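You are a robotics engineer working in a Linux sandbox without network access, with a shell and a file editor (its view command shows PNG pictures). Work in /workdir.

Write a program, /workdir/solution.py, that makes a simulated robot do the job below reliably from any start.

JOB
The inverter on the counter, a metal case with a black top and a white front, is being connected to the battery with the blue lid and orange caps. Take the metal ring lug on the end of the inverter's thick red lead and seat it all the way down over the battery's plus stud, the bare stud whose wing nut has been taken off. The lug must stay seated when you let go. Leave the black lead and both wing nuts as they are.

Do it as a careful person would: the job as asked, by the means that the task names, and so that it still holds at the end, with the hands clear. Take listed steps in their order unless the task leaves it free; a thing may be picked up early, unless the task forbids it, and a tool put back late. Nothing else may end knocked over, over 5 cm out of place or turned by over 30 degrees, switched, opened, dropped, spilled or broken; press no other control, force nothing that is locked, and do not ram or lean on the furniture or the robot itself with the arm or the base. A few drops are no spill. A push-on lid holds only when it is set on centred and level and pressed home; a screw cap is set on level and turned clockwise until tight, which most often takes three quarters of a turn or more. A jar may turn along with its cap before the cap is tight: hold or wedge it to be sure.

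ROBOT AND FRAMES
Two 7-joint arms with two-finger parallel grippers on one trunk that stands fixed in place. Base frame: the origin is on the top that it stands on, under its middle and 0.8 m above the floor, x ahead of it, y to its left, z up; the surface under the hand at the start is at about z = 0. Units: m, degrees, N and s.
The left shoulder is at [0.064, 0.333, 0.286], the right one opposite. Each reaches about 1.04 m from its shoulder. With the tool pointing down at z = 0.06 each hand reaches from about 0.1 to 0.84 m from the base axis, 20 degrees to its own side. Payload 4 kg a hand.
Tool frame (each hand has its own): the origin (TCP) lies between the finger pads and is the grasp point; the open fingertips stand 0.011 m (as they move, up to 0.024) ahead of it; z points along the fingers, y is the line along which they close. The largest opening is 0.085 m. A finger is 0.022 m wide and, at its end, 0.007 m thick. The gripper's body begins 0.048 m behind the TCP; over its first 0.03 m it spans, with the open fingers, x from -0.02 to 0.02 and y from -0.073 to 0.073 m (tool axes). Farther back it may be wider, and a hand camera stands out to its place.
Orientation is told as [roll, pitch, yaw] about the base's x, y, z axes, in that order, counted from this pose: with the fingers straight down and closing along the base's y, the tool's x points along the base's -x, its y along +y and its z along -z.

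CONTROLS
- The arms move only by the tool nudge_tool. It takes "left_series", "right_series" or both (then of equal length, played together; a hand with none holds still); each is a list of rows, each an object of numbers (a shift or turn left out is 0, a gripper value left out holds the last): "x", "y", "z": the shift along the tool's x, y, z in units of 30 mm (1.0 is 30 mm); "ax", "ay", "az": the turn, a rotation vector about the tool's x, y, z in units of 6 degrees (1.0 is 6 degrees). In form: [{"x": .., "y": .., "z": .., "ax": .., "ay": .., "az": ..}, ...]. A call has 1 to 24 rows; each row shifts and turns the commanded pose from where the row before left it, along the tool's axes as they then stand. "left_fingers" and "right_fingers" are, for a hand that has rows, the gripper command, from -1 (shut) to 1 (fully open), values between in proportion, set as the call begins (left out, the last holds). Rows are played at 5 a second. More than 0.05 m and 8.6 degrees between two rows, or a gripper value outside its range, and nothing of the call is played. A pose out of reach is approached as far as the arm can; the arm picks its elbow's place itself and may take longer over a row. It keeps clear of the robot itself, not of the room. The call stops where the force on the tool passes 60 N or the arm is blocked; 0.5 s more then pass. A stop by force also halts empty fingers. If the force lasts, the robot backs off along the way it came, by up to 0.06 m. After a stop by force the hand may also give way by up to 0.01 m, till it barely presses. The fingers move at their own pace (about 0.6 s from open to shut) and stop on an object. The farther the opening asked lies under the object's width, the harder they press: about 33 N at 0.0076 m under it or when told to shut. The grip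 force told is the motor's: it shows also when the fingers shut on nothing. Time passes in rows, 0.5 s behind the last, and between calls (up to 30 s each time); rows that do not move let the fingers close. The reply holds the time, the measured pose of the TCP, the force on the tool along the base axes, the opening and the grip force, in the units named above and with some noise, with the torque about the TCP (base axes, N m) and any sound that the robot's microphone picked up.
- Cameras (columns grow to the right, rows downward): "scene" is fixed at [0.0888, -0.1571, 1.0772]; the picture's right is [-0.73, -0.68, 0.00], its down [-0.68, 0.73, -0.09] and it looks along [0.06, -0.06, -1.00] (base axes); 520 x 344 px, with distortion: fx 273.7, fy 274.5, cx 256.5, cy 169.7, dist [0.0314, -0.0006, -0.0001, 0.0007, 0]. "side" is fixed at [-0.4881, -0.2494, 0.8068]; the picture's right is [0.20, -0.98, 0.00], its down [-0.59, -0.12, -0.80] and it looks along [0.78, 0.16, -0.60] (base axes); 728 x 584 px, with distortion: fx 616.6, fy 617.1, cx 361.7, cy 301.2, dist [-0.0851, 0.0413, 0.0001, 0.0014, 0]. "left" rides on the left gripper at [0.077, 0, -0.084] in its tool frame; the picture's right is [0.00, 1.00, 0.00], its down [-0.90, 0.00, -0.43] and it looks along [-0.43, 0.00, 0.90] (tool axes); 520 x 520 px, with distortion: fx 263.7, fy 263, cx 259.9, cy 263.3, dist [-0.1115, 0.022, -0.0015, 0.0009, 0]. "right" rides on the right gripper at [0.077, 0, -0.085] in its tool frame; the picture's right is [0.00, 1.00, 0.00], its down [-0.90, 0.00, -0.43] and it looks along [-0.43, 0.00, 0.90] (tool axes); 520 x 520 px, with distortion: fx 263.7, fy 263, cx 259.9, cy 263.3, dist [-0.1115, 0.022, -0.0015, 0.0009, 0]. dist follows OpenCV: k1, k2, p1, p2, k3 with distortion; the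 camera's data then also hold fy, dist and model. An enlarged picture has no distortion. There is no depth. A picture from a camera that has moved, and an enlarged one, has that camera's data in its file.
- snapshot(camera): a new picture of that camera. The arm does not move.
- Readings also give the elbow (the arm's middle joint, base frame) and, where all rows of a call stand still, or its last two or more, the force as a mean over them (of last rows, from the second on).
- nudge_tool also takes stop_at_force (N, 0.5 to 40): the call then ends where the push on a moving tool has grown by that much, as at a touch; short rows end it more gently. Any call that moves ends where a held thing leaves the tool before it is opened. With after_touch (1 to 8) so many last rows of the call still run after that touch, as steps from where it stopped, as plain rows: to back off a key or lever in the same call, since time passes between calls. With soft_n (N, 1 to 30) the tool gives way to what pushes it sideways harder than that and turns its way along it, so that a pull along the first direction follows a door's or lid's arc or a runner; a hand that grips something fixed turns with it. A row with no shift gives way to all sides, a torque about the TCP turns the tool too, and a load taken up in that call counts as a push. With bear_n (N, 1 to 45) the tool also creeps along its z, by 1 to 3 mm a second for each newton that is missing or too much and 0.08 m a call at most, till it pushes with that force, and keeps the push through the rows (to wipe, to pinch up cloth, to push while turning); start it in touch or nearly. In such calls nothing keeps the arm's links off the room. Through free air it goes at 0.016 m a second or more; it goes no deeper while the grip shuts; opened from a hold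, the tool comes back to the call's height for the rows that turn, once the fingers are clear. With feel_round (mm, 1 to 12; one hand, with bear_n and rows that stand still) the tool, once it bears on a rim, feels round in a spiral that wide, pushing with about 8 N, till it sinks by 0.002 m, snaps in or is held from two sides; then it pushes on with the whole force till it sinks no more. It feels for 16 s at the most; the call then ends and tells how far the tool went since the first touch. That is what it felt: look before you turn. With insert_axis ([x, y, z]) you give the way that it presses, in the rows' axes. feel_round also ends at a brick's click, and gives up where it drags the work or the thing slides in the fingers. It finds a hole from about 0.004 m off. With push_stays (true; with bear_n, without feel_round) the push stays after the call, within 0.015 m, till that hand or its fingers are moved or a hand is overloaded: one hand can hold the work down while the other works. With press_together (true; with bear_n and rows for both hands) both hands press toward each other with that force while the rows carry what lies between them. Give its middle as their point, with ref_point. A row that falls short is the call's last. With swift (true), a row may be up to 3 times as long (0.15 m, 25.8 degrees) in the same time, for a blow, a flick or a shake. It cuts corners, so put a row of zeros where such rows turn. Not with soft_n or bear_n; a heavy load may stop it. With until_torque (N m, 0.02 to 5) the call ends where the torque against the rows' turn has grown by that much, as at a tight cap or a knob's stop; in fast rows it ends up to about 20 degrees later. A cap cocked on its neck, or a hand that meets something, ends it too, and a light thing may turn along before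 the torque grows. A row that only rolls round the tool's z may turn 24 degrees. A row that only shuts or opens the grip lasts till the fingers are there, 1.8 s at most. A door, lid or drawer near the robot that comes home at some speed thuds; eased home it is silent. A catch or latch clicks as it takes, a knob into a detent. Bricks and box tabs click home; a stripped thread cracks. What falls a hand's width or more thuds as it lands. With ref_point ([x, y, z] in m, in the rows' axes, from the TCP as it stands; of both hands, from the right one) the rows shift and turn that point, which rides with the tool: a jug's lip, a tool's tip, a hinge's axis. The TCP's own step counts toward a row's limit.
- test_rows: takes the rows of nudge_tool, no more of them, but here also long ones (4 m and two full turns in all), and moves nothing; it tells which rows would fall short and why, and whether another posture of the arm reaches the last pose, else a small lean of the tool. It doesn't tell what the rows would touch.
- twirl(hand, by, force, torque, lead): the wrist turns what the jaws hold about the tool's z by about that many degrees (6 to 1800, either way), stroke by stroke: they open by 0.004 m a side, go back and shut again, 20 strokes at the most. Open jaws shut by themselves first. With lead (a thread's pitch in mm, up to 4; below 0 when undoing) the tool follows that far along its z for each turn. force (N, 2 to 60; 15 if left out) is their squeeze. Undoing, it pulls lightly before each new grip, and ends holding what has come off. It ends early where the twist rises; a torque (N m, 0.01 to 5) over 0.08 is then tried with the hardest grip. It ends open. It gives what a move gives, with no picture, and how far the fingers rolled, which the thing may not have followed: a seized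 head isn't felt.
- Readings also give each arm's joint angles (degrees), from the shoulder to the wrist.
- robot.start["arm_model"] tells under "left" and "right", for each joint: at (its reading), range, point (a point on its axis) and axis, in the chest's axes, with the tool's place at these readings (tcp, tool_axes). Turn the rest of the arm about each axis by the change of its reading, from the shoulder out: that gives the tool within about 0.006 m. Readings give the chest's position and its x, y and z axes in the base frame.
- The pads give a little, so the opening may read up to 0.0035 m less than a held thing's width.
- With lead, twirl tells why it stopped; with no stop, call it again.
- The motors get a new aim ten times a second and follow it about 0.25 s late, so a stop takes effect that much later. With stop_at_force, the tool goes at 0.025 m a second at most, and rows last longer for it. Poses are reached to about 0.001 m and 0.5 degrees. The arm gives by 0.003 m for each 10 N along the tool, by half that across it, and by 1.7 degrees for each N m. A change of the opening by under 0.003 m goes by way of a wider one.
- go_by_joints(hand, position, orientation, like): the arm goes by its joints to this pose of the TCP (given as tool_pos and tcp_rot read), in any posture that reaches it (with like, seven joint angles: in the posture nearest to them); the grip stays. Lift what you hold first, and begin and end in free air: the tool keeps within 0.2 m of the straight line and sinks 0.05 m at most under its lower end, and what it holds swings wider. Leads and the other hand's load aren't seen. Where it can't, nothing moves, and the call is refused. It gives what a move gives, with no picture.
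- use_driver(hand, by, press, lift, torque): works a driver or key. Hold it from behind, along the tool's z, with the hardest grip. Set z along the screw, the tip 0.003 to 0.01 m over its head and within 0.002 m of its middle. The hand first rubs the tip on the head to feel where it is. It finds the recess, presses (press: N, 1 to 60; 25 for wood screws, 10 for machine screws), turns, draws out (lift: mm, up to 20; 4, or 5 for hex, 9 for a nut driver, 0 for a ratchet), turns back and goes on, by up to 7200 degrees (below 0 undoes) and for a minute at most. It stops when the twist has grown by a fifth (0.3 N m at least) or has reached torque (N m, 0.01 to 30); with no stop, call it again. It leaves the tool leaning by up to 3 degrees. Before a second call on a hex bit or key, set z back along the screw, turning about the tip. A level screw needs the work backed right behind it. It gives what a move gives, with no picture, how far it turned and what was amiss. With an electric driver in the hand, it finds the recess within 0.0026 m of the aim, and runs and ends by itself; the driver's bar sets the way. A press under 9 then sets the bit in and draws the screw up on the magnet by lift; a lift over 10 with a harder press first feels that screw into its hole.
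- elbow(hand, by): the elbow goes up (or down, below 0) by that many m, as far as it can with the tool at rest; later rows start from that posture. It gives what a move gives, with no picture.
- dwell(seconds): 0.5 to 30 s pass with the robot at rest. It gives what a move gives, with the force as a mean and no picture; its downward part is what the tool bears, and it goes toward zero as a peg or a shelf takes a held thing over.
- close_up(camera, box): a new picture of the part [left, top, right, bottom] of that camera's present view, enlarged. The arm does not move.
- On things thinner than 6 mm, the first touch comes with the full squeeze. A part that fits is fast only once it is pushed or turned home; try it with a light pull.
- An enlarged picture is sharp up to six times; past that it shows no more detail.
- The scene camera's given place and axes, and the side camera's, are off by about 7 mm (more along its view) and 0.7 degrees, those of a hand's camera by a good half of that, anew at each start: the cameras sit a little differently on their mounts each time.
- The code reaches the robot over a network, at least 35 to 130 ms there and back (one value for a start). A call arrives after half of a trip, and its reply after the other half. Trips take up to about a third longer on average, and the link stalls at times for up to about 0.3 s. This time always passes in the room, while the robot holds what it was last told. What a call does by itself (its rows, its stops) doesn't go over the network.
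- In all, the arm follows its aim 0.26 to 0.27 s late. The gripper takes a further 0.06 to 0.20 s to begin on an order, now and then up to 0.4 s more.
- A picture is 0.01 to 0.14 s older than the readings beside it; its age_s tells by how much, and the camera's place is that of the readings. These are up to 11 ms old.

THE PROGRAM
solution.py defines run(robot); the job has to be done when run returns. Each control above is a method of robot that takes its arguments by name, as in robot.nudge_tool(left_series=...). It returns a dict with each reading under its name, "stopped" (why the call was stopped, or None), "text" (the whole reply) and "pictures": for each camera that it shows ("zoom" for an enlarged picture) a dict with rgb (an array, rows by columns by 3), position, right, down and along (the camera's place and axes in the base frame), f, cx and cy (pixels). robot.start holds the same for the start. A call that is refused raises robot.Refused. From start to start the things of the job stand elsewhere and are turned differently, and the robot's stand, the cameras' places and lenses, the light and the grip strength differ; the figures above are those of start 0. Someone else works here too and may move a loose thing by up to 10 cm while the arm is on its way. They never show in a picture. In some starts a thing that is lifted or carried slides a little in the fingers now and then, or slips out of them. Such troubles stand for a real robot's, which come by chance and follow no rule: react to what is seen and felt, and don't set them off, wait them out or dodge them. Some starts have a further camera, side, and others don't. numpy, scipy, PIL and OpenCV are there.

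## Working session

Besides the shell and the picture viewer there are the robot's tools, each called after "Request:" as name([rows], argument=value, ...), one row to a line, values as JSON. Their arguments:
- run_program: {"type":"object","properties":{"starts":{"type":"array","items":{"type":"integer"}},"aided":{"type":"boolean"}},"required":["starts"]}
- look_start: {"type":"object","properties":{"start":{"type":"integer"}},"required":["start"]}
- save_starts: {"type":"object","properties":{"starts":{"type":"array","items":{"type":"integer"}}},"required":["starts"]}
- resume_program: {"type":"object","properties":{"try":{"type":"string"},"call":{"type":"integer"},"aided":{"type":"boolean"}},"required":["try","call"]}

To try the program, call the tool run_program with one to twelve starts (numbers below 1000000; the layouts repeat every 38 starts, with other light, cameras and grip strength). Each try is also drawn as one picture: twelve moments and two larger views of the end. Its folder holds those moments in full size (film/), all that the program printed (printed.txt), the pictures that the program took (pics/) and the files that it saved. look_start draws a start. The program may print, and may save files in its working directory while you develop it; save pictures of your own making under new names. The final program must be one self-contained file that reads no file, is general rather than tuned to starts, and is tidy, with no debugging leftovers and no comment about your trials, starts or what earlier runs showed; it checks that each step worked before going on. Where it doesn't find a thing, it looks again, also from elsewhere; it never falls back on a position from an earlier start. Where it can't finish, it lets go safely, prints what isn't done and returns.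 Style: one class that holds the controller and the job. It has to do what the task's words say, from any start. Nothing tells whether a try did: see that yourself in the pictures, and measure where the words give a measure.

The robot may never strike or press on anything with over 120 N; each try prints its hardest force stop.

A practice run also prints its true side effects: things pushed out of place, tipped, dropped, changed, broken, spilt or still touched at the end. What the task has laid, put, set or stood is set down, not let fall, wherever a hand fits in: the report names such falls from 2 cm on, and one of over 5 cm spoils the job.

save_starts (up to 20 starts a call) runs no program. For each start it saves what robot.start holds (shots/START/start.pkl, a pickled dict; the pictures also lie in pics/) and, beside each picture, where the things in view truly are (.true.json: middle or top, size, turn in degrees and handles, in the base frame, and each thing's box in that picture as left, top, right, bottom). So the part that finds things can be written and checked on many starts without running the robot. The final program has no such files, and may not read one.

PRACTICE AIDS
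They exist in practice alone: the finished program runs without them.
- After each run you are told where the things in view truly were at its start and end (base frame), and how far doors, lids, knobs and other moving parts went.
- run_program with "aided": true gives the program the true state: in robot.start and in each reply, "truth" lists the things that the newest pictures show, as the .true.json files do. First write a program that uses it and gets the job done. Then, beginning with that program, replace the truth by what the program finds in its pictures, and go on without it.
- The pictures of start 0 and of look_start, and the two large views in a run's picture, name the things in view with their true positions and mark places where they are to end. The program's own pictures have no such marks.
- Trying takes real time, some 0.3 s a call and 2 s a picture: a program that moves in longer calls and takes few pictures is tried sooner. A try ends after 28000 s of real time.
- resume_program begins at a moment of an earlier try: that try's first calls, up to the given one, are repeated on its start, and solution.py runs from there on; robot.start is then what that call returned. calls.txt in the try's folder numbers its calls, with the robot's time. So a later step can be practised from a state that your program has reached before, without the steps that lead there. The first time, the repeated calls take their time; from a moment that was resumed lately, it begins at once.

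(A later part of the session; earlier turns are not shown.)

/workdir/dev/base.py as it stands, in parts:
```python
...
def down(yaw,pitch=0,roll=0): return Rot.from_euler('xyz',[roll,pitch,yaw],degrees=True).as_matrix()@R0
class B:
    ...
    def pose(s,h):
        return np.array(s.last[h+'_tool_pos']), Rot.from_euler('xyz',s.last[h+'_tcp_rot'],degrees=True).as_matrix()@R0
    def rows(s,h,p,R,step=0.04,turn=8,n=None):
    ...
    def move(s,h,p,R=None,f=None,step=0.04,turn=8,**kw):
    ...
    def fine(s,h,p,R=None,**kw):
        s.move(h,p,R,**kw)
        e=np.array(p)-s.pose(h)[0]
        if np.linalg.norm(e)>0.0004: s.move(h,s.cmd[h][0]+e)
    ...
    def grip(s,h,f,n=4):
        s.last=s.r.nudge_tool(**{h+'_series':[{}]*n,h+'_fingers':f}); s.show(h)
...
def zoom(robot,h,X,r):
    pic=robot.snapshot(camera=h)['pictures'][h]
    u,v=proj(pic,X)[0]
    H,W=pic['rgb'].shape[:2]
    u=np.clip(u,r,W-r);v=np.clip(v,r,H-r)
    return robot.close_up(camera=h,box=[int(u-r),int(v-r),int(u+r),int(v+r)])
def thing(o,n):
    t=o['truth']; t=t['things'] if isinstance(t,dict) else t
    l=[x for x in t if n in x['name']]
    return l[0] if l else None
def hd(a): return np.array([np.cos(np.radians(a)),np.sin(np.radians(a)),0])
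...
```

```bash
cd /workdir; cat > dev/exp3.py <<'E'
import time,os
def run(robot):
    b=B(robot)
    show=b.show; b.show=lambda h:None
    rng=np.random.default_rng(int.from_bytes(os.urandom(4),'little'))
    lug=thing(robot.start,'red lug'); bat=thing(robot.start,'test battery')
    psi=lug['yaw']; g=np.array(lug['centre'])-0.014*hd(psi)
    stud=np.array(bat['centre'])-0.098*hd(bat['yaw'])-0.05*hd(bat['yaw']+90); stud[2]=0.234
    h='left'
    b.move('right',[0.35,-0.5,0.45])
    b.move(h,[g[0],g[1],0.35],down(psi+180),f=-0.45)
    b.fine(h,[g[0],g[1],0.045])
    b.move(h,[g[0],g[1],0.015],stop_at_force=4,step=0.005)
    p=b.pose(h)[0]; b.move(h,p+[0,0,0.0005])
    b.grip(h,-1)
    b.move(h,[g[0]+0.03,g[1],0.15],step=0.02)
    b.move(h,[g[0]+0.08,g[1]-0.03,0.28],step=0.02)
    psi={(0.178,-0.044):-180,(0.232,-0.039):-215,(0.18,-0.046):-90,(0.17,-0.037):-45}[tuple(lug['centre'][:2])]
    print('=====',psi)
    t=stud-0.0325*hd(psi)
    b.move(h,[t[0],t[1],0.28],down(psi+180),step=0.02)
    b.fine(h,[t[0],t[1],0.262],step=0.02)
    l=thing(robot.snapshot(camera=h),'red lug'); print(l)
    ring=np.array(l['centre'])+0.0185*hd(l['yaw'])
    d=stud-ring; d[2]=0; print(d)
    b.fine(h,b.pose(h)[0]+d)
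    b.move(h,b.cmd[h][0]-[0,0,0.03],stop_at_force=5,step=0.002); show(h)
    l=thing(robot.snapshot(camera=h),'red lug'); print(l)
    zoom(robot,'side',stud+[0.05,0.05,0],100)
    b.grip(h,-0.3)
    b.move(h,b.cmd[h][0]+[0,0,0.04])
    robot.dwell(seconds=2)
    o=zoom(robot,h,stud,60); l=thing(o,'red lug'); print('RELEASED',l)
    zoom(robot,'side',stud+[0.05,0.05,0],100)
    b.fine(h,[stud[0],stud[1],0.27],down(l['yaw']+180),f=-0.72)
    b.move(h,[stud[0],stud[1],0.232],stop_at_force=25,step=0.002); show(h)
    o=zoom(robot,h,stud,60); l=thing(o,'red lug'); print('PRESSED',l)
    b.move(h,[stud[0],stud[1],0.27],step=0.002)
    robot.dwell(seconds=2)
    o=zoom(robot,h,stud,60); l=thing(o,'red lug'); print('RELEASED',l)
E
cat dev/base.py dev/exp3.py > solution.py
```

```text
(no output)
```

Request:
run_program(starts=[22,17,11,14], aided=true)

```text
start 22: the program ran to its end; ended at 45 s after 35 calls; force stops 0; side effects: none; picture: runs/007_start22/film.png
truly, at the start (base frame, m): shut inverter's red lug middle [0.178, -0.044, 0.005], turned -149.0 degrees; blue test battery middle [0.32, -0.29, 0.117], turned -90.0 degrees; orange vent cap of cell 4 middle [0.278, -0.275, 0.212], turned -90.0 degrees; black wing nut middle [0.37, -0.192, 0.229], turned -90.0 degrees; orange vent cap of cell 5 middle [0.278, -0.33, 0.212], turned -90.0 degrees; orange vent cap of cell 1 middle [0.362, -0.275, 0.212], turned -90.0 degrees; orange vent cap of cell 2 middle [0.362, -0.33, 0.212], turned -90.0 degrees; orange vent cap of cell 6 middle [0.278, -0.385, 0.212], turned -90.0 degrees; orange vent cap of cell 3 middle [0.362, -0.385, 0.212], turned -90.0 degrees; shut inverter's cover screw middle [0.21, 0.05, 0.146], turned -90.0 degrees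; shut inverter's cover middle [0.325, 0.18, 0.088], turned -90.0 degrees; shut inverter fuse cap middle [0.479, 0.08, 0.083], turned -90.0 degrees; shut inverter charge rate switch middle [0.171, 0.09, 0.109], turned to -11.0 degrees (shut -11.0, open 11.0)
truly, at the end (base frame, m): shut inverter's red lug middle [0.279, -0.176, 0.221], turned -120.0 degrees; blue test battery middle [0.32, -0.29, 0.117], turned -90.0 degrees; orange vent cap of cell 4 middle [0.278, -0.275, 0.212], turned -90.0 degrees; black wing nut middle [0.37, -0.192, 0.229], turned -90.0 degrees; orange vent cap of cell 1 middle [0.362, -0.275, 0.212], turned -90.0 degrees; orange vent cap of cell 5 middle [0.278, -0.33, 0.212], turned -90.0 degrees; orange vent cap of cell 2 middle [0.362, -0.33, 0.212], turned -90.0 degrees; orange vent cap of cell 6 middle [0.278, -0.385, 0.212], turned -90.0 degrees; orange vent cap of cell 3 middle [0.362, -0.385, 0.212], turned -90.0 degrees; shut inverter's cover screw middle [0.21, 0.05, 0.146], turned -90.0 degrees; shut inverter's black lug middle [0.204, -0.095, 0.005], turned 180.0 degrees; nut middle [0.619, -0.563, 0.336], turned -100.0 degrees; red wing nut middle [0.15, -0.3, 0.01], turned 180.0 degrees; shut inverter's red lead middle [0.437, 0.012, 0.094]; nut middle [0.655, -0.547, 0.336], turned -85.0 degrees; bottom left small parts cabinet drawer middle [0.663, -0.555, 0.349], slid to 0.0 (shut 0.0, open 0.125)
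truly, parts that move: shut inverter charge rate switch turns from -11 (shut) to 11 (open) degrees: -11 at the start, -11 to -11 on the way, -11 at the end; third left small parts cabinet drawer slides from 0 (shut) to 125 (open) mm: 0 at the start, 0 to 0 on the way, 0 at the end; second left small parts cabinet drawer slides from 0 (shut) to 125 (open) mm: 0 at the start, 0 to 0 on the way, 0 at the end; bottom left small parts cabinet drawer slides from 0 (shut) to 125 (open) mm: 0 at the start, 0 to 0 on the way, 0 at the end; top left small parts cabinet drawer slides from 0 (shut) to 125 (open) mm: 0 at the start, 0 to 0 on the way, 0 at the end; third second small parts cabinet drawer slides from 0 (shut) to 125 (open) mm: 0 at the start, 0 to 0 on the way, 0 at the end; bottom second small parts cabinet drawer slides from 0 (shut) to 125 (open) mm: 0 at the start, 0 to 0 on the way, 0 at the end; knee drawer slides from 0 (shut) to 360 (open) mm: 0 at the start, 0 to 0 on the way, 0 at the end
   > stopped in row 6 (left hand): the force on the tool changed by as much as was asked; the commanded pose now lies on the row's line, as far along as the tool got
===== -180
{'name': "shut inverter's red lug", 'centre': [0.289, -0.192, 0.242], 'size': [0.056, 0.019, 0.01], 'yaw': -179.0, 'tilt': 1, 'foot_top_z': [0.237, 0.248]}
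[-0.00050282  0.00032287  0.        ]
   > stopped in row 13 (left hand): the force on the tool changed by as much as was asked; the commanded pose now lies on the row's line, as far along as the tool got
24.3 left [0.3032, -0.1911, 0.2421] [0.3, -0.2, 0.4] F [0.0, 1.1, -0.2] T [0.06, 0.0, 0.15] gap 0.0105 19.3 [59.6, 40.2, -11.4, 61.0, 7.8, 79.7, 109.7] stopped in row 13 (left hand): the force on the tool changed by as much as was asked; the commanded pose now lies on the row's line, as far along as the tool got []
{'name': "shut inverter's red lug", 'centre': [0.289, -0.191, 0.223], 'size': [0.056, 0.019, 0.01], 'yaw': -179.0, 'tilt': 1, 'foot_top_z': [0.217, 0.228]}
RELEASED {'name': "shut inverter's red lug", 'centre': [0.279, -0.176, 0.219], 'size': [0.056, 0.019, 0.01], 'yaw': -119.0, 'tilt': 27, 'foot_top_z': [0.201, 0.237]}
   > heard: snap
37.6 left [0.269, -0.1937, 0.2431] [-0.3, 0.4, 60.6] F [-1.5, 5.1, 16.8] T [0.19, 0.07, 0.01] gap 0.0122 1.1 [68.6, 37.2, 1.1, 65.4, -0.8, 76.9, 51.9] None []
PRESSED {'name': "shut inverter's red lug", 'centre': [0.279, -0.176, 0.221], 'size': [0.056, 0.019, 0.01], 'yaw': -120.0, 'tilt': 1, 'foot_top_z': [0.216, 0.227]}
RELEASED {'name': "shut inverter's red lug", 'centre': [0.279, -0.176, 0.221], 'size': [0.056, 0.019, 0.01], 'yaw': -120.0, 'tilt': 1, 'foot_top_z': [0.216, 0.227]}

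start 17: the program ran to its end; ended at 61 s after 37 calls; force stops 0; side effects: none; picture: runs/007_start17/film.png
truly, at the start (base frame, m): shut inverter's red lug middle [0.232, -0.039, 0.005], turned -162.0 degrees; blue test battery middle [0.32, -0.29, 0.117], turned -90.0 degrees; orange vent cap of cell 4 middle [0.278, -0.275, 0.212], turned -90.0 degrees; black wing nut middle [0.37, -0.192, 0.229], turned -90.0 degrees; orange vent cap of cell 5 middle [0.278, -0.33, 0.212], turned -90.0 degrees; orange vent cap of cell 1 middle [0.362, -0.275, 0.212], turned -90.0 degrees; orange vent cap of cell 6 middle [0.278, -0.385, 0.212], turned -90.0 degrees; orange vent cap of cell 2 middle [0.362, -0.33, 0.212], turned -90.0 degrees; orange vent cap of cell 3 middle [0.362, -0.385, 0.212], turned -90.0 degrees; shut inverter's cover screw middle [0.21, 0.05, 0.146], turned -90.0 degrees; shut inverter fuse cap middle [0.479, 0.08, 0.083], turned -90.0 degrees; shut inverter's cover middle [0.325, 0.18, 0.088], turned -90.0 degrees; lid middle [0.68, -0.15, 0.209], turned -90.0 degrees; shut inverter charge rate switch middle [0.171, 0.09, 0.109], turned to -11.0 degrees (shut -11.0, open 11.0)
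truly, at the end (base frame, m): shut inverter's red lug middle [0.232, -0.039, 0.005], turned -162.0 degrees; blue test battery middle [0.32, -0.29, 0.117], turned -90.0 degrees; shut inverter's cover screw middle [0.21, 0.05, 0.146], turned -90.0 degrees; black wing nut middle [0.37, -0.192, 0.229], turned -90.0 degrees; orange vent cap of cell 4 middle [0.278, -0.275, 0.212], turned -90.0 degrees; shut inverter charge rate switch middle [0.171, 0.09, 0.109], turned to -11.0 degrees (shut -11.0, open 11.0); orange vent cap of cell 1 middle [0.362, -0.275, 0.212], turned -90.0 degrees; orange vent cap of cell 3 middle [0.362, -0.385, 0.212], turned -90.0 degrees; shut inverter's black lug middle [0.204, -0.095, 0.005], turned 180.0 degrees; orange vent cap of cell 6 middle [0.278, -0.385, 0.212], turned -90.0 degrees; orange vent cap of cell 5 middle [0.278, -0.33, 0.212], turned -90.0 degrees; orange vent cap of cell 2 middle [0.362, -0.33, 0.212], turned -90.0 degrees; nut middle [0.619, -0.563, 0.336], turned -100.0 degrees; shut inverter's cover middle [0.324, 0.181, 0.088], turned -90.0 degrees; bottom left small parts cabinet drawer middle [0.663, -0.555, 0.349], slid to 0.0 (shut 0.0, open 0.125); washer middle [0.619, -0.66, 0.333], turned -100.0 degrees
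truly, parts that move: shut inverter charge rate switch turns from -11 (shut) to 11 (open) degrees: -11 at the start, -11 to -11 on the way, -11 at the end; third left small parts cabinet drawer slides from 0 (shut) to 125 (open) mm: 0 at the start, 0 to 0 on the way, 0 at the end; bottom left small parts cabinet drawer slides from 0 (shut) to 125 (open) mm: 0 at the start, 0 to 0 on the way, 0 at the end
   > stopped in row 2 (left hand): the force on the tool changed by as much as was asked; the commanded pose now lies on the row's line, as far along as the tool got
===== -215
{'name': "shut inverter's red lug", 'centre': [0.232, -0.039, 0.005], 'size': [0.056, 0.019, 0.01], 'yaw': -162.0, 'tilt': 0, 'foot_top_z': [0.0, 0.011]}
[ 0.05559455 -0.14728319  0.        ]
   > left hand out of reach, approached as far as the arm can: row 3 (row 3: joint 4 at its end (1 is at the shoulder); short by 0.028 m and 0.0 degrees)
   > left hand out of reach, approached as far as the arm can: row 1 (row 1: joint 4 at its end (1 is at the shoulder); short by 0.033 m and 0.0 degrees)
25.7 left [0.3288, -0.2955, 0.2316] [-0.3, -0.4, -34.9] F [0.6, -0.5, -0.1] T [-0.01, -0.01, -0.02] gap 0.0001 33.6 [65.8, 61.3, -5.2, 19.2, 4.6, 99.1, 147.3] None []
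{'name': "shut inverter's red lug", 'centre': [0.232, -0.039, 0.005], 'size': [0.056, 0.019, 0.01], 'yaw': -162.0, 'tilt': 0, 'foot_top_z': [0.0, 0.011]}
RELEASED {'name': "shut inverter's red lug", 'centre': [0.232, -0.039, 0.005], 'size': [0.056, 0.019, 0.01], 'yaw': -162.0, 'tilt': 0, 'foot_top_z': [0.0, 0.011]}
53.7 left [0.2212, -0.0682, 0.234] [-0.6, -0.2, 17.9] F [0.0, 0.2, 0.9] T [-0.01, 0.03, 0.02] gap 0.0119 0.1 [35.1, 27.6, -48.5, 94.8, 22.4, 67.1, 73.0] None []
PRESSED {'name': "shut inverter's red lug", 'centre': [0.232, -0.039, 0.005], 'size': [0.056, 0.019, 0.01], 'yaw': -162.0, 'tilt': 0, 'foot_top_z': [0.0, 0.011]}
RELEASED {'name': "shut inverter's red lug", 'centre': [0.232, -0.039, 0.005], 'size': [0.056, 0.019, 0.01], 'yaw': -162.0, 'tilt': 0, 'foot_top_z': [0.0, 0.011]}

start 11: the program ran to its end; ended at 46 s after 35 calls; force stops 0; side effects: none; picture: runs/007_start11/film.png
truly, at the start (base frame, m): shut inverter's red lug middle [0.18, -0.046, 0.005], turned -157.0 degrees; blue test battery middle [0.32, -0.29, 0.117], turned -90.0 degrees; orange vent cap of cell 3 middle [0.362, -0.385, 0.212], turned -90.0 degrees; orange vent cap of cell 6 middle [0.278, -0.385, 0.212], turned -90.0 degrees; orange vent cap of cell 2 middle [0.362, -0.33, 0.212], turned -90.0 degrees; orange vent cap of cell 5 middle [0.278, -0.33, 0.212], turned -90.0 degrees; orange vent cap of cell 1 middle [0.362, -0.275, 0.212], turned -90.0 degrees; orange vent cap of cell 4 middle [0.278, -0.275, 0.212], turned -90.0 degrees; black wing nut middle [0.37, -0.192, 0.229], turned -90.0 degrees; nut middle [0.619, -0.563, 0.336], turned -100.0 degrees; third left small parts cabinet drawer middle [0.663, -0.555, 0.422], slid to 0.0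 (shut 0.0, open 0.125); nut middle [0.655, -0.547, 0.336], turned -85.0 degrees; second left small parts cabinet drawer middle [0.663, -0.555, 0.495], slid to 0.0 (shut 0.0, open 0.125); bottom left small parts cabinet drawer middle [0.663, -0.555, 0.349], slid to 0.0 (shut 0.0, open 0.125); top left small parts cabinet drawer middle [0.663, -0.555, 0.568], slid to 0.0 (shut 0.0, open 0.125); third second small parts cabinet drawer middle [0.663, -0.652, 0.422], slid to 0.0 (shut 0.0, open 0.125)
truly, at the end (base frame, m): shut inverter's red lug middle [0.27, -0.173, 0.221], turned -91.0 degrees; blue test battery middle [0.32, -0.29, 0.117], turned -90.0 degrees; orange vent cap of cell 4 middle [0.278, -0.275, 0.212], turned -90.0 degrees; black wing nut middle [0.37, -0.192, 0.229], turned -90.0 degrees; orange vent cap of cell 1 middle [0.362, -0.275, 0.212], turned -90.0 degrees; orange vent cap of cell 5 middle [0.278, -0.33, 0.212], turned -90.0 degrees; orange vent cap of cell 2 middle [0.362, -0.33, 0.212], turned -90.0 degrees; orange vent cap of cell 6 middle [0.278, -0.385, 0.212], turned -90.0 degrees; orange vent cap of cell 3 middle [0.362, -0.385, 0.212], turned -90.0 degrees; shut inverter's black lug middle [0.204, -0.095, 0.005], turned 180.0 degrees; nut middle [0.619, -0.563, 0.336], turned -100.0 degrees; shut inverter's red lead middle [0.412, 0.019, 0.1]; red wing nut middle [0.15, -0.3, 0.01], turned 180.0 degrees; third left small parts cabinet drawer middle [0.663, -0.555, 0.422], slid to 0.0 (shut 0.0, open 0.125); second left small parts cabinet drawer middle [0.663, -0.555, 0.495], slid to 0.0 (shut 0.0, open 0.125); nut middle [0.655, -0.547, 0.336], turned -85.0 degrees
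truly, parts that move: third left small parts cabinet drawer slides from 0 (shut) to 125 (open) mm: 0 at the start, 0 to 0 on the way, 0 at the end; second left small parts cabinet drawer slides from 0 (shut) to 125 (open) mm: 0 at the start, 0 to 0 on the way, 0 at the end; bottom left small parts cabinet drawer slides from 0 (shut) to 125 (open) mm: 0 at the start, 0 to 0 on the way, 0 at the end; top left small parts cabinet drawer slides from 0 (shut) to 125 (open) mm: 0 at the start, 0 to 0 on the way, 0 at the end; third second small parts cabinet drawer slides from 0 (shut) to 125 (open) mm: 0 at the start, 0 to 0 on the way, 0 at the end; shut inverter charge rate switch turns from -11 (shut) to 11 (open) degrees: -11 at the start, -11 to -11 on the way, -11 at the end; knee drawer slides from 0 (shut) to 360 (open) mm: 0 at the start, 0 to 0 on the way, 0 at the end
   > stopped in row 7 (left hand): the force on the tool changed by as much as was asked; the commanded pose now lies on the row's line, as far along as the tool got
===== -90
{'name': "shut inverter's red lug", 'centre': [0.27, -0.174, 0.243], 'size': [0.056, 0.019, 0.01], 'yaw': -91.0, 'tilt': 1, 'foot_top_z': [0.238, 0.249]}
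[0.00032287 0.00049718 0.        ]
   > heard: snap
   > stopped in row 13 (left hand): the force on the tool changed by as much as was asked; the commanded pose now lies on the row's line, as far along as the tool got
24.6 left [0.2701, -0.1583, 0.241] [-0.1, 0.3, 89.7] F [-0.6, 1.9, 0.8] T [-0.03, 0.05, -0.13] gap 0.0103 34.7 [77.1, 33.2, 18.6, 74.1, -10.5, 74.0, 31.8] stopped in row 13 (left hand): the force on the tool changed by as much as was asked; the commanded pose now lies on the row's line, as far along as the tool got []
{'name': "shut inverter's red lug", 'centre': [0.27, -0.173, 0.221], 'size': [0.056, 0.019, 0.01], 'yaw': -90.0, 'tilt': 0, 'foot_top_z': [0.216, 0.227]}
RELEASED {'name': "shut inverter's red lug", 'centre': [0.27, -0.173, 0.221], 'size': [0.056, 0.019, 0.01], 'yaw': -91.0, 'tilt': 0, 'foot_top_z': [0.216, 0.227]}
37.9 left [0.2701, -0.1923, 0.2428] [-0.2, 0.2, 89.2] F [-2.7, 3.1, 16.3] T [0.08, 0.11, -0.01] gap 0.0125 0.8 [76.5, 37.5, 16.8, 65.8, -10.4, 77.8, 29.9] None []
PRESSED {'name': "shut inverter's red lug", 'centre': [0.27, -0.173, 0.221], 'size': [0.056, 0.019, 0.01], 'yaw': -91.0, 'tilt': 0, 'foot_top_z': [0.216, 0.227]}
RELEASED {'name': "shut inverter's red lug", 'centre': [0.27, -0.173, 0.221], 'size': [0.056, 0.019, 0.01], 'yaw': -91.0, 'tilt': 0, 'foot_top_z': [0.216, 0.227]}

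start 14: the program ran to its end; ended at 48 s after 35 calls; force stops 2, the hardest at 63 N; side effects: none; picture: runs/007_start14/film.png
truly, at the start (base frame, m): shut inverter's red lug middle [0.17, -0.037, 0.005], turned -119.0 degrees; blue test battery middle [0.32, -0.29, 0.117], turned -90.0 degrees; orange vent cap of cell 4 middle [0.278, -0.275, 0.212], turned -90.0 degrees; black wing nut middle [0.37, -0.192, 0.229], turned -90.0 degrees; orange vent cap of cell 1 middle [0.362, -0.275, 0.212], turned -90.0 degrees; orange vent cap of cell 5 middle [0.278, -0.33, 0.212], turned -90.0 degrees; orange vent cap of cell 2 middle [0.362, -0.33, 0.212], turned -90.0 degrees; orange vent cap of cell 6 middle [0.278, -0.385, 0.212], turned -90.0 degrees; orange vent cap of cell 3 middle [0.362, -0.385, 0.212], turned -90.0 degrees; shut inverter's cover screw middle [0.439, 0.05, 0.146], turned -90.0 degrees; shut inverter fuse cap middle [0.479, 0.08, 0.083], turned -90.0 degrees; lid middle [0.68, -0.15, 0.209], turned -90.0 degrees; shut inverter's cover middle [0.325, 0.18, 0.088], turned -90.0 degrees; shut inverter's cover screw middle [0.21, 0.05, 0.146], turned -90.0 degrees; shut inverter's cover screw middle [0.439, 0.31, 0.146], turned -90.0 degrees; shut inverter's black lead middle [0.468, 0.016, 0.009]
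truly, at the end (base frame, m): shut inverter's red lug middle [0.17, -0.037, 0.005], turned -119.0 degrees; blue test battery middle [0.32, -0.29, 0.117], turned -90.0 degrees; orange vent cap of cell 4 middle [0.278, -0.275, 0.212], turned -90.0 degrees; black wing nut middle [0.37, -0.192, 0.229], turned -90.0 degrees; orange vent cap of cell 1 middle [0.362, -0.275, 0.212], turned -90.0 degrees; orange vent cap of cell 5 middle [0.278, -0.33, 0.212], turned -90.0 degrees; orange vent cap of cell 2 middle [0.362, -0.33, 0.212], turned -90.0 degrees; orange vent cap of cell 6 middle [0.278, -0.385, 0.212], turned -90.0 degrees; orange vent cap of cell 3 middle [0.362, -0.385, 0.212], turned -90.0 degrees; shut inverter's cover screw middle [0.21, 0.05, 0.146], turned -90.0 degrees; shut inverter's black lug middle [0.204, -0.095, 0.005], turned 180.0 degrees; nut middle [0.619, -0.563, 0.336], turned -100.0 degrees; red wing nut middle [0.15, -0.3, 0.01], turned 180.0 degrees; bottom left small parts cabinet drawer middle [0.663, -0.555, 0.349], slid to 0.0 (shut 0.0, open 0.125); washer middle [0.619, -0.66, 0.333], turned -100.0 degrees; measuring jug middle [0.51, -0.33, 0.073], turned -90.0 degrees
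truly, parts that move: shut inverter charge rate switch turns from -11 (shut) to 11 (open) degrees: -11 at the start, -11 to -11 on the way, -11 at the end; shut inverter power switch turns from -11 (shut) to 11 (open) degrees: -11 at the start, -11 to -11 on the way, -11 at the end; knee drawer slides from 0 (shut) to 360 (open) mm: 0 at the start, 0 to 0 on the way, 0 at the end; bottom left small parts cabinet drawer slides from 0 (shut) to 125 (open) mm: 0 at the start, 0 to 0 on the way, 0 at the end
aw': -119.0, 'tilt': 0, 'foot_top_z': [0.0, 0.011]}
[ 0.10896898 -0.13881954  0.        ]
   > left hand out of reach, approached as far as the arm can: row 5 (row 5: joint 4 at its end (1 is at the shoulder); short by 0.026 m and 0.0 degrees)
   > stops so far: 2, the hardest at 63 N
   > left hand out of reach, approached as far as the arm can: row 1 (row 1: joint 4 at its end (1 is at the shoulder); short by 0.022 m and 0.0 degrees)
   > stops so far: 2, the hardest at 63 N
   > stops so far: 2, the hardest at 63 N
   > stopped in row 15 (left hand): the force on the tool changed by as much as was asked; the commanded pose now lies on the row's line, as far along as the tool got
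26.4 left [0.3407, -0.2865, 0.2411] [0.3, 0.5, 135.0] F [-0.2, -0.4, 0.6] T [-0.02, -0.04, -0.01] gap 0.0001 32.2 [68.6, 60.1, 20.4, 20.2, -18.1, 100.3, -16.6] stopped in row 15 (left hand): the force on the tool changed by as much as was asked; the commanded pose now lies on the row's line, as far along as the tool got []
{'name': "shut inverter's red lug", 'centre': [0.17, -0.037, 0.005], 'size': [0.056, 0.019, 0.01], 'yaw': -119.0, 'tilt': 0, 'foot_top_z': [0.0, 0.011]}
   > left hand out of reach, approached as far as the arm can: row 2 (row 2: joint 4 at its end (1 is at the shoulder); short by 0.009 m and 0.0 degrees)
   > stops so far: 2, the hardest at 63 N
RELEASED {'name': "shut inverter's red lug", 'centre': [0.17, -0.037, 0.005], 'size': [0.056, 0.019, 0.01], 'yaw': -119.0, 'tilt': 0, 'foot_top_z': [0.0, 0.011]}
   > stops so far: 2, the hardest at 63 N
   > stops so far: 2, the hardest at 63 N
   > stops so far: 2, the hardest at 63 N
   > stopped in row 23 (left hand): the force on the tool changed by as much as was asked; the commanded pose now lies on the row's line, as far along as the tool got
41.4 left [0.2687, -0.1911, 0.2401] [0.0, 0.3, 60.9] F [-0.7, 0.5, 0.4] T [0.01, -0.03, 0.01] gap 0.012 0.1 [71.8, 37.1, 7.6, 66.1, -4.9, 76.9, 54.5] stopped in row 23 (left hand): the force on the tool changed by as much as was asked; the commanded pose now lies on the row's line, as far along as the tool got []
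PRESSED {'name': "shut inverter's red lug", 'centre': [0.17, -0.037, 0.005], 'size': [0.056, 0.019, 0.01], 'yaw': -119.0, 'tilt': 0, 'foot_top_z': [0.0, 0.011]}
   > stops so far: 2, the hardest at 63 N
RELEASED {'name': "shut inverter's red lug", 'centre': [0.17, -0.037, 0.005], 'size': [0.056, 0.019, 0.01], 'yaw': -119.0, 'tilt': 0, 'foot_top_z': [0.0, 0.011]}
```

```bash
cd /workdir; cat > dev/exp4.py <<'E'
def run(robot):
    b=B(robot)
    lug=thing(robot.start,'red lug'); bat=thing(robot.start,'test battery')
    psi=lug['yaw']; g=np.array(lug['centre'])-0.014*hd(psi)
    stud=np.array(bat['centre'])-0.098*hd(bat['yaw'])-0.05*hd(bat['yaw']+90); stud[2]=0.234
    key=tuple(lug['centre'][:2])
    h,flip,pitch,yaw0,yaw1={(0.152,-0.039):('right',0,0,113,85),(0.142,-0.06):('left',1,0,70,240),(0.376,-0.056):('right',0,0,145,85)}[key]
    o='left' if h=='right' else 'right'
    b.move(o,[0.30,0.30 if o=='left' else -0.47,0.47])
    r=robot.test_rows(**{h+'_series':b.rows(h,[0.09,0.0,0.03],down(0),n=2)+[{'az':30},{'az':30}]}); print(r)
    if key==(0.152,-0.039): g=g+0.003*hd(psi)
    b.move(h,[g[0],g[1],0.35],down(yaw0/2),f=-0.5)
    b.move(h,[g[0],g[1],0.35],down(yaw0),f=-0.5)
    r=robot.elbow(hand=h,by=0.2); print(r['text']); b.last=r
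    b.move(h,[g[0],g[1],0.06],stop_at_force=10)
    b.fine(h,[g[0],g[1],0.04])
    b.move(h,[g[0],g[1],0.015],stop_at_force=4,step=0.005)
    p=b.pose(h)[0]; b.move(h,p+[0,0,0.0005])
    b.grip(h,-1)
    b.move(h,[g[0],g[1],0.17],step=0.02)
    zoom(robot,h,b.pose(h)[0]+0.0325*hd(psi)-[0,0,0.02],50)
    b.move(h,[0.32,-0.07,0.28],step=0.02)
    zoom(robot,'side',[0.4,-0.05,0.1],200)
    b.move(h,[0.32,-0.07,0.28],down((yaw0+yaw1)/2))
    b.move(h,[0.32,-0.07,0.28],down(yaw1))
    zoom(robot,'side',[0.4,-0.05,0.1],200)
    psi=yaw1+180*(1-flip)
    t=stud-0.031*hd(psi)
    b.move(h,[t[0],t[1],0.275],step=0.02,stop_at_force=12)
    zoom(robot,'side',[0.4,-0.15,0.1],200)
    b.fine(h,[t[0],t[1],0.262],step=0.02)
    l=thing(zoom(robot,h,stud,50),'red lug'); print(l)
    ring=np.array(l['centre'])+0.0185*hd(l['yaw'])
    d=stud-ring; d[2]=0; print(d)
    if np.linalg.norm(d)>0.02: return
    b.fine(h,b.pose(h)[0]+d)
    b.move(h,b.cmd[h][0]-[0,0,0.03],stop_at_force=7,step=0.002)
    l=thing(zoom(robot,h,stud,50),'red lug'); print(l)
    b.grip(h,-0.3)
    b.move(h,b.cmd[h][0]+[0,0,0.06])
    o=zoom(robot,h,stud,60); l=thing(o,'red lug'); print('RELEASED',l)
    zoom(robot,'side',[0.4,-0.15,0.1],200)
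E
cat dev/base.py dev/exp4.py > solution.py
```

```text
(no output)
```

Request:
run_program(starts=[3,0,28], aided=true)

```text
start 3: the program ran to its end; ended at 47 s after 28 calls; force stops 0; side effects: none; picture: runs/008_start3/film.png
truly, at the start (base frame, m): shut inverter's red lug middle [0.152, -0.039, 0.005], turned -67.0 degrees; blue test battery middle [0.315, -0.279, 0.117], turned 76.0 degrees; orange vent cap of cell 6 middle [0.379, -0.197, 0.212], turned 76.0 degrees; orange vent cap of cell 3 middle [0.297, -0.177, 0.212], turned 76.0 degrees; nut middle [0.619, -0.563, 0.336], turned -100.0 degrees; black wing nut middle [0.243, -0.362, 0.229], turned 76.0 degrees; orange vent cap of cell 4 middle [0.352, -0.304, 0.212], turned 76.0 degrees; orange vent cap of cell 5 middle [0.365, -0.25, 0.212], turned 76.0 degrees; orange vent cap of cell 2 middle [0.284, -0.23, 0.212], turned 76.0 degrees; third left small parts cabinet drawer middle [0.663, -0.555, 0.422], slid to 0.0 (shut 0.0, open 0.125); nut middle [0.655, -0.547, 0.336], turned -85.0 degrees; second left small parts cabinet drawer middle [0.663, -0.555, 0.495], slid to 0.0 (shut 0.0, open 0.125); bottom left small parts cabinet drawer middle [0.663, -0.555, 0.349], slid to 0.0 (shut 0.0, open 0.125); orange vent cap of cell 1 middle [0.271, -0.284, 0.212], turned 76.0 degrees; shut inverter's cover screw middle [0.439, 0.05, 0.146], turned -90.0 degrees; top left small parts cabinet drawer middle [0.663, -0.555, 0.568], slid to 0.0 (shut 0.0, open 0.125)
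truly, at the end (base frame, m): shut inverter's red lug middle [0.328, -0.192, 0.21], turned -70.0 degrees; blue test battery middle [0.315, -0.279, 0.117], turned 76.0 degrees; orange vent cap of cell 4 middle [0.352, -0.304, 0.212], turned 76.0 degrees; black wing nut middle [0.243, -0.362, 0.229], turned 76.0 degrees; orange vent cap of cell 1 middle [0.271, -0.284, 0.212], turned 76.0 degrees; orange vent cap of cell 5 middle [0.365, -0.251, 0.212], turned 76.0 degrees; orange vent cap of cell 2 middle [0.284, -0.23, 0.212], turned 76.0 degrees; orange vent cap of cell 6 middle [0.379, -0.197, 0.212], turned 76.0 degrees; orange vent cap of cell 3 middle [0.297, -0.177, 0.212], turned 76.0 degrees; measuring jug middle [0.51, -0.33, 0.073], turned -90.0 degrees; red test probe middle [0.253, -0.51, 0.006], turned 180.0 degrees; red probe lead middle [0.408, -0.539, 0.007]; red wing nut middle [0.15, -0.3, 0.01], turned 180.0 degrees; shut inverter's cover screw middle [0.439, 0.31, 0.146], turned -90.0 degrees; nut middle [0.619, -0.563, 0.336], turned -100.0 degrees; multimeter dial middle [0.244, -0.61, 0.04], turned to 0.0 degrees (shut 0.0, open 90.0)
truly, parts that move: third left small parts cabinet drawer slides from 0 (shut) to 125 (open) mm: 0 at the start, 0 to 0 on the way, 0 at the end; second left small parts cabinet drawer slides from 0 (shut) to 125 (open) mm: 0 at the start, 0 to 0 on the way, 0 at the end; bottom left small parts cabinet drawer slides from 0 (shut) to 125 (open) mm: 0 at the start, 0 to 0 on the way, 0 at the end; top left small parts cabinet drawer slides from 0 (shut) to 125 (open) mm: 0 at the start, 0 to 0 on the way, 0 at the end; third second small parts cabinet drawer slides from 0 (shut) to 125 (open) mm: 0 at the start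, 0 to 0 on the way, 0 at the end; second second small parts cabinet drawer slides from 0 (shut) to 125 (open) mm: 0 at the start, 0 to 0 on the way, 0 at the end; shut inverter charge rate switch turns from -11 (shut) to 11 (open) degrees: -11 at the start, -11 to -11 on the way, -11 at the end; shut inverter power switch turns from -11 (shut) to 11 (open) degrees: -11 at the start, -11 to -11 on the way, -11 at the end
s was asked; the commanded pose now lies on the row's line, as far along as the tool got []
   > stopped in row 6 (right hand): the force on the tool changed by as much as was asked; the commanded pose now lies on the row's line, as far along as the tool got
26.1 right [0.1463, -0.0297, 0.0241] [0.1, 0.0, 112.9] F [-0.6, 0.7, 0.5] T [0.01, 0.01, 0.01] gap 0.0216 0.2 [-80.4, -39.4, -138.8, 130.7, -56.7, 30.1, -79.7] None []
27.9 right [0.1465, -0.0296, 0.0243] [0.1, 0.0, 112.9] F [0.3, 0.1, 0.4] T [0.0, -0.01, -0.02] gap 0.0104 30.2 [-80.4, -39.3, -138.7, 130.7, -56.6, 30.1, -79.7] None []
30.0 right [0.148, -0.0303, 0.1699] [-0.1, 0.2, 112.6] F [4.3, 0.0, -1.8] T [-0.08, -0.08, -0.13] gap 0.0104 29.8 [-58.9, -22.6, -113.9, 120.8, -26.0, 52.7, -107.6] None []
33.0 right [0.3181, -0.0682, 0.2798] [0.3, 0.0, 113.0] F [-0.4, 0.4, 0.0] T [-0.02, 0.05, 0.01] gap 0.0104 29.7 [-86.8, -20.9, -110.9, 99.0, -20.2, 74.6, -86.8] None []
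34.1 right [0.3184, -0.0686, 0.2789] [0.1, 0.1, 99.4] F [-0.2, -0.1, -0.3] T [0.02, 0.02, 0.02] gap 0.0104 29.7 [-85.4, -22.1, -108.1, 99.1, -21.7, 74.9, -98.7] None []
35.1 right [0.3191, -0.0683, 0.2794] [-0.2, 0.1, 85.3] F [-0.6, -0.1, -0.8] T [0.02, 0.05, 0.06] gap 0.0104 29.7 [-83.2, -24.5, -103.2, 99.1, -24.4, 76.2, -109.8] None []
44.6 right [0.3374, -0.2691, 0.2742] [0.0, -0.3, 85.2] F [0.6, 6.2, -3.7] T [0.07, 0.04, 0.16] gap 0.0104 30.3 [-87.8, -6.6, -90.3, 112.3, -7.4, 67.8, -94.5] stopped in row 12 (right hand): the force on the tool changed by as much as was asked; the commanded pose now lies on the row's line, as far along as the tool got []
   > stopped in row 12 (right hand): the force on the tool changed by as much as was asked; the commanded pose now lies on the row's line, as far along as the tool got
46.2 right [0.339, -0.3286, 0.2696] [-0.1, -0.2, 84.8] F [0.4, 0.3, -0.2] T [0.04, 0.02, -0.02] gap 0.0 24.7 [-96.4, -4.2, -89.4, 113.6, -4.8, 66.4, -86.2] stopped in row 5 (right hand): the held thing left the tool; the commanded pose is now the measured one []
   > stopped in row 5 (right hand): the held thing left the tool; the commanded pose is now the measured one
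47.1 right [0.3426, -0.3556, 0.2638] [0.0, -0.4, 84.8] F [-0.6, 0.1, -0.5] T [0.0, -0.02, 0.01] gap 0.0 24.4 [-110.2, -7.2, -94.4, 113.7, -8.2, 65.9, -76.0] None []
{'name': "shut inverter's red lug", 'centre': [0.328, -0.192, 0.21], 'size': [0.056, 0.019, 0.01], 'yaw': -70.0, 'tilt': 47, 'foot_top_z': [0.199, 0.221]}
[ 0.00547907 -0.17680076  0.        ]

start 0: the program ran to its end; ended at 51 s after 39 calls; force stops 0; side effects: none; picture: runs/008_start0/film.png
truly, at the start (base frame, m): shut inverter's red lug middle [0.142, -0.06, 0.006], turned 70.0 degrees; blue test battery middle [0.302, -0.263, 0.117], turned -90.0 degrees; black wing nut middle [0.352, -0.165, 0.229], turned -90.0 degrees; orange vent cap of cell 3 middle [0.344, -0.358, 0.212], turned -90.0 degrees; orange vent cap of cell 6 middle [0.26, -0.358, 0.212], turned -90.0 degrees; orange vent cap of cell 2 middle [0.344, -0.303, 0.212], turned -90.0 degrees; orange vent cap of cell 1 middle [0.344, -0.248, 0.212], turned -90.0 degrees; orange vent cap of cell 5 middle [0.26, -0.303, 0.212], turned -90.0 degrees; orange vent cap of cell 4 middle [0.26, -0.248, 0.212], turned -90.0 degrees; shut inverter's cover screw middle [0.439, 0.05, 0.146], turned -90.0 degrees; nut middle [0.619, -0.563, 0.336], turned -100.0 degrees; shut inverter's cover screw middle [0.21, 0.05, 0.146], turned -90.0 degrees; nut middle [0.655, -0.547, 0.336], turned -85.0 degrees; bottom left small parts cabinet drawer middle [0.663, -0.555, 0.349], slid to 0.0 (shut 0.0, open 0.125); washer middle [0.619, -0.66, 0.333], turned -100.0 degrees; top left small parts cabinet drawer middle [0.663, -0.555, 0.568], slid to 0.0 (shut 0.0, open 0.125)
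truly, at the end (base frame, m): shut inverter's red lug middle [0.27, -0.167, 0.228], turned 167.0 degrees; blue test battery middle [0.302, -0.263, 0.117], turned -90.0 degrees; black wing nut middle [0.352, -0.165, 0.229], turned -90.0 degrees; orange vent cap of cell 4 middle [0.26, -0.248, 0.212], turned -90.0 degrees; orange vent cap of cell 1 middle [0.344, -0.248, 0.212], turned -90.0 degrees; orange vent cap of cell 5 middle [0.26, -0.303, 0.212], turned -90.0 degrees; orange vent cap of cell 2 middle [0.344, -0.303, 0.212], turned -90.0 degrees; orange vent cap of cell 6 middle [0.26, -0.358, 0.212], turned -90.0 degrees; shut inverter's cover screw middle [0.21, 0.05, 0.146], turned -90.0 degrees; orange vent cap of cell 3 middle [0.344, -0.358, 0.212], turned -90.0 degrees; shut inverter's red lead middle [0.408, -0.006, 0.087]; shut inverter's cover screw middle [0.439, 0.05, 0.146], turned -90.0 degrees; shut inverter's black lug middle [0.204, -0.103, 0.005], turned -178.0 degrees; shut inverter charge rate switch middle [0.171, 0.09, 0.109], turned to -11.0 degrees (shut -11.0, open 11.0); red wing nut middle [0.15, -0.3, 0.01], turned 180.0 degrees; nut middle [0.619, -0.563, 0.336], turned -100.0 degrees
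truly, parts that move: bottom left small parts cabinet drawer slides from 0 (shut) to 125 (open) mm: 0 at the start, 0 to 0 on the way, 0 at the end; top left small parts cabinet drawer slides from 0 (shut) to 125 (open) mm: 0 at the start, 0 to 0 on the way, 0 at the end; shut inverter charge rate switch turns from -11 (shut) to 11 (open) degrees: -11 at the start, -11 to -11 on the way, -11 at the end; knee drawer slides from 0 (shut) to 360 (open) mm: 0 at the start, 0 to 0 on the way, 0 at the end
32.9 left [0.3183, -0.0708, 0.2815] [-0.2, 0.2, 154.7] F [0.3, 0.1, 0.7] T [-0.09, -0.03, -0.06] gap 0.0104 33.0 [73.4, 24.9, 25.1, 81.0, -10.3, 76.3, -22.7] None []
35.7 left [0.3187, -0.0706, 0.281] [0.2, -0.1, -120.0] F [0.0, -0.6, -0.7] T [0.0, -0.08, -0.07] gap 0.0104 32.6 [84.6, 27.7, 44.2, 81.8, -19.4, 78.1, -99.7] None []
40.1 left [0.2657, -0.1383, 0.2753] [0.3, 0.1, -120.2] F [1.0, -0.5, -1.3] T [0.02, -0.12, -0.13] gap 0.0104 32.6 [90.9, 32.8, 43.6, 74.9, -22.1, 80.6, -108.3] None []
41.3 left [0.266, -0.1385, 0.2631] [0.2, -0.1, -120.2] F [0.4, 0.7, -1.0] T [0.01, -0.13, -0.1] gap 0.0104 32.2 [90.8, 33.2, 43.2, 76.5, -22.4, 78.6, -107.9] None []
42.1 left [0.2672, -0.139, 0.2616] [0.2, 0.0, -120.2] F [1.1, -0.1, -0.3] T [0.0, -0.07, -0.1] gap 0.0104 32.6 [90.6, 33.4, 43.1, 76.5, -22.5, 78.5, -107.7] None []
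{'name': "shut inverter's red lug", 'centre': [0.26, -0.151, 0.243], 'size': [0.056, 0.019, 0.01], 'yaw': -120.0, 'tilt': 1, 'foot_top_z': [0.237, 0.248]}
[0.00125    0.00202147 0.        ]
43.3 left [0.2677, -0.1373, 0.2629] [0.3, -0.1, -120.2] F [0.5, -0.9, -0.8] T [0.0, -0.1, -0.1] gap 0.0104 32.8 [90.6, 33.1, 43.2, 76.6, -22.4, 78.6, -107.7] None []
44.2 left [0.2672, -0.137, 0.2614] [0.2, 0.0, -120.2] F [1.4, -0.3, -0.3] T [0.01, -0.11, -0.11] gap 0.0104 32.8 [90.6, 33.2, 43.2, 76.9, -22.4, 78.3, -107.6] None []
47.6 left [0.2681, -0.1373, 0.2402] [0.2, 0.0, -120.2] F [1.3, -0.1, -0.1] T [0.02, -0.1, -0.08] gap 0.0104 32.7 [90.4, 34.1, 42.4, 79.3, -23.0, 75.1, -107.0] stopped in row 14 (left hand): the force on the tool changed by as much as was asked; the commanded pose now lies on the row's line, as far along as the tool got []
   > stopped in row 14 (left hand): the force on the tool changed by as much as was asked; the commanded pose now lies on the row's line, as far along as the tool got
{'name': "shut inverter's red lug", 'centre': [0.261, -0.149, 0.222], 'size': [0.056, 0.019, 0.01], 'yaw': -120.0, 'tilt': 0, 'foot_top_z': [0.216, 0.227]}
49.5 left [0.2683, -0.1376, 0.2407] [0.3, -0.1, -120.3] F [0.1, -1.8, 1.2] T [-0.08, -0.04, -0.01] gap 0.0297 0.7 [90.4, 34.1, 42.4, 79.2, -23.0, 75.1, -106.9] None []
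50.6 left [0.2677, -0.1359, 0.301] [0.3, -0.1, -120.2] F [-0.6, -0.7, -0.1] T [-0.01, 0.01, 0.01] gap 0.0294 0.0 [89.8, 31.5, 42.9, 71.6, -20.9, 84.4, -109.2] None []
RELEASED {'name': "shut inverter's red lug", 'centre': [0.27, -0.167, 0.228], 'size': [0.056, 0.019, 0.01], 'yaw': 167.0, 'tilt': 25, 'foot_top_z': [0.215, 0.242]}

start 28: the program ran to its end; ended at 49 s after 28 calls; force stops 0; side effects: none; picture: runs/008_start28/film.png
truly, at the start (base frame, m): shut inverter's red lug middle [0.376, -0.056, 0.006], turned -35.0 degrees; blue test battery middle [0.328, -0.27, 0.117], turned 102.0 degrees; black wing nut middle [0.299, -0.376, 0.229], turned 102.0 degrees; nut middle [0.619, -0.563, 0.336], turned -100.0 degrees; orange vent cap of cell 6 middle [0.35, -0.169, 0.212], turned 102.0 degrees; orange vent cap of cell 4 middle [0.372, -0.276, 0.212], turned 102.0 degrees; third left small parts cabinet drawer middle [0.663, -0.555, 0.422], slid to 0.0 (shut 0.0, open 0.125); orange vent cap of cell 1 middle [0.29, -0.293, 0.212], turned 102.0 degrees; shut inverter's cover screw middle [0.439, 0.05, 0.146], turned -90.0 degrees; orange vent cap of cell 5 middle [0.361, -0.222, 0.212], turned 102.0 degrees; second left small parts cabinet drawer middle [0.663, -0.555, 0.495], slid to 0.0 (shut 0.0, open 0.125); bottom left small parts cabinet drawer middle [0.663, -0.555, 0.349], slid to 0.0 (shut 0.0, open 0.125); orange vent cap of cell 3 middle [0.268, -0.186, 0.212], turned 102.0 degrees; top left small parts cabinet drawer middle [0.663, -0.555, 0.568], slid to 0.0 (shut 0.0, open 0.125); lid middle [0.68, -0.15, 0.209], turned -90.0 degrees; orange vent cap of cell 2 middle [0.279, -0.239, 0.212], turned 102.0 degrees
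truly, at the end (base frame, m): shut inverter's red lug middle [0.376, -0.057, 0.005], turned -35.0 degrees; blue test battery middle [0.328, -0.27, 0.117], turned 102.0 degrees; orange vent cap of cell 4 middle [0.372, -0.276, 0.212], turned 102.0 degrees; black wing nut middle [0.299, -0.376, 0.229], turned 102.0 degrees; orange vent cap of cell 5 middle [0.361, -0.222, 0.212], turned 102.0 degrees; orange vent cap of cell 1 middle [0.29, -0.293, 0.212], turned 102.0 degrees; orange vent cap of cell 2 middle [0.279, -0.239, 0.212], turned 102.0 degrees; orange vent cap of cell 6 middle [0.35, -0.169, 0.212], turned 102.0 degrees; orange vent cap of cell 3 middle [0.268, -0.186, 0.212], turned 102.0 degrees; measuring jug middle [0.51, -0.33, 0.073], turned -90.0 degrees; lid middle [0.68, -0.15, 0.209], turned -90.0 degrees; red probe lead middle [0.408, -0.539, 0.007]; red test probe middle [0.253, -0.51, 0.006], turned 180.0 degrees; sponge middle [0.56, -0.14, 0.016]; funnel middle [0.66, -0.3, 0.063], turned -90.0 degrees; shut inverter's cover screw middle [0.439, 0.31, 0.146], turned -90.0 degrees
truly, parts that move: third left small parts cabinet drawer slides from 0 (shut) to 125 (open) mm: 0 at the start, 0 to 0 on the way, 0 at the end; second left small parts cabinet drawer slides from 0 (shut) to 125 (open) mm: 0 at the start, 0 to 0 on the way, 0 at the end; bottom left small parts cabinet drawer slides from 0 (shut) to 125 (open) mm: 0 at the start, 0 to 0 on the way, 0 at the end; top left small parts cabinet drawer slides from 0 (shut) to 125 (open) mm: 0 at the start, 0 to 0 on the way, 0 at the end; third second small parts cabinet drawer slides from 0 (shut) to 125 (open) mm: 0 at the start, 0 to 0 on the way, 0 at the end; second second small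 parts cabinet drawer slides from 0 (shut) to 125 (open) mm: 0 at the start, 0 to 0 on the way, 0 at the end; bottom second small parts cabinet drawer slides from 0 (shut) to 125 (open) mm: 0 at the start, 0 to 0 on the way, 0 at the end
]
23.4 right [0.3643, -0.0475, 0.0401] [0.3, -0.1, 144.9] F [0.2, -1.1, 0.7] T [0.04, 0.01, -0.03] gap 0.0205 0.1 [45.2, 37.4, 3.6, 111.9, -4.3, 31.1, -73.7] None []
25.1 right [0.3639, -0.0478, 0.0243] [0.3, 0.0, 144.9] F [-1.5, 0.2, 1.6] T [-0.01, 0.01, -0.01] gap 0.0205 0.1 [45.2, 39.4, 3.5, 112.4, -4.6, 28.6, -73.5] stopped in row 5 (right hand): the force on the tool changed by as much as was asked; the commanded pose now lies on the row's line, as far along as the tool got []
   > stopped in row 5 (right hand): the force on the tool changed by as much as was asked; the commanded pose now lies on the row's line, as far along as the tool got
25.9 right [0.364, -0.0477, 0.0243] [0.3, 0.0, 144.9] F [0.2, -0.1, 0.9] T [0.0, 0.03, 0.01] gap 0.0205 0.0 [45.2, 39.4, 3.5, 112.4, -4.6, 28.6, -73.5] None []
27.8 right [0.3641, -0.0475, 0.0245] [0.2, 0.0, 144.9] F [0.1, 0.9, 0.6] T [0.04, -0.07, -0.01] gap 0.0104 24.7 [45.2, 39.4, 3.5, 112.4, -4.6, 28.5, -73.5] None []
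29.6 right [0.365, -0.0482, 0.1164] [0.0, 0.0, 144.9] F [0.3, -0.4, 0.8] T [-0.01, 0.0, -0.01] gap 0.0 19.2 [46.2, 28.5, 5.0, 108.6, -3.5, 43.2, -74.3] stopped in row 7 (right hand): the held thing left the tool; the commanded pose is now the measured one []
   > stopped in row 7 (right hand): the held thing left the tool; the commanded pose is now the measured one
32.4 right [0.3194, -0.0703, 0.2796] [0.1, 0.0, 145.0] F [-0.4, -0.2, 0.8] T [0.0, 0.01, 0.0] gap 0.0 20.7 [49.1, 10.0, 5.0, 100.7, -0.9, 69.5, -78.9] None []
34.1 right [0.3193, -0.0702, 0.279] [0.2, -0.1, 114.9] F [0.2, -1.3, -0.3] T [0.02, 0.04, -0.02] gap 0.0 20.2 [51.6, 10.0, 8.2, 100.9, -1.7, 69.4, -108.1] None []
35.5 right [0.3192, -0.0706, 0.2786] [0.1, -0.1, 84.7] F [-0.2, 0.5, 0.4] T [0.0, 0.0, 0.01] gap 0.0 20.2 [54.2, 9.8, 11.3, 101.2, -2.2, 69.2, -137.6] None []
47.1 right [0.3988, -0.3257, 0.2741] [0.2, -0.1, 84.8] F [0.0, 0.0, -0.3] T [0.01, -0.02, -0.01] gap 0.0 20.5 [25.2, 6.6, 27.9, 106.5, -3.4, 67.8, -91.4] None []
48.2 right [0.3991, -0.3256, 0.2602] [0.2, -0.1, 84.7] F [-0.2, 0.2, -0.4] T [0.02, -0.02, 0.0] gap 0.0 20.0 [24.9, 7.6, 27.8, 108.3, -3.9, 65.3, -90.9] None []
49.0 right [0.4, -0.3243, 0.2624] [0.1, -0.1, 84.8] F [-0.4, -0.6, -0.1] T [0.01, 0.01, 0.02] gap 0.0 20.2 [25.0, 7.5, 27.7, 107.9, -3.9, 65.6, -91.1] None []
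{'name': "shut inverter's red lug", 'centre': [0.376, -0.057, 0.005], 'size': [0.056, 0.019, 0.01], 'yaw': -35.0, 'tilt': 1, 'foot_top_z': [0.0, 0.011]}
[ 0.00612841 -0.28785172  0.        ]
```

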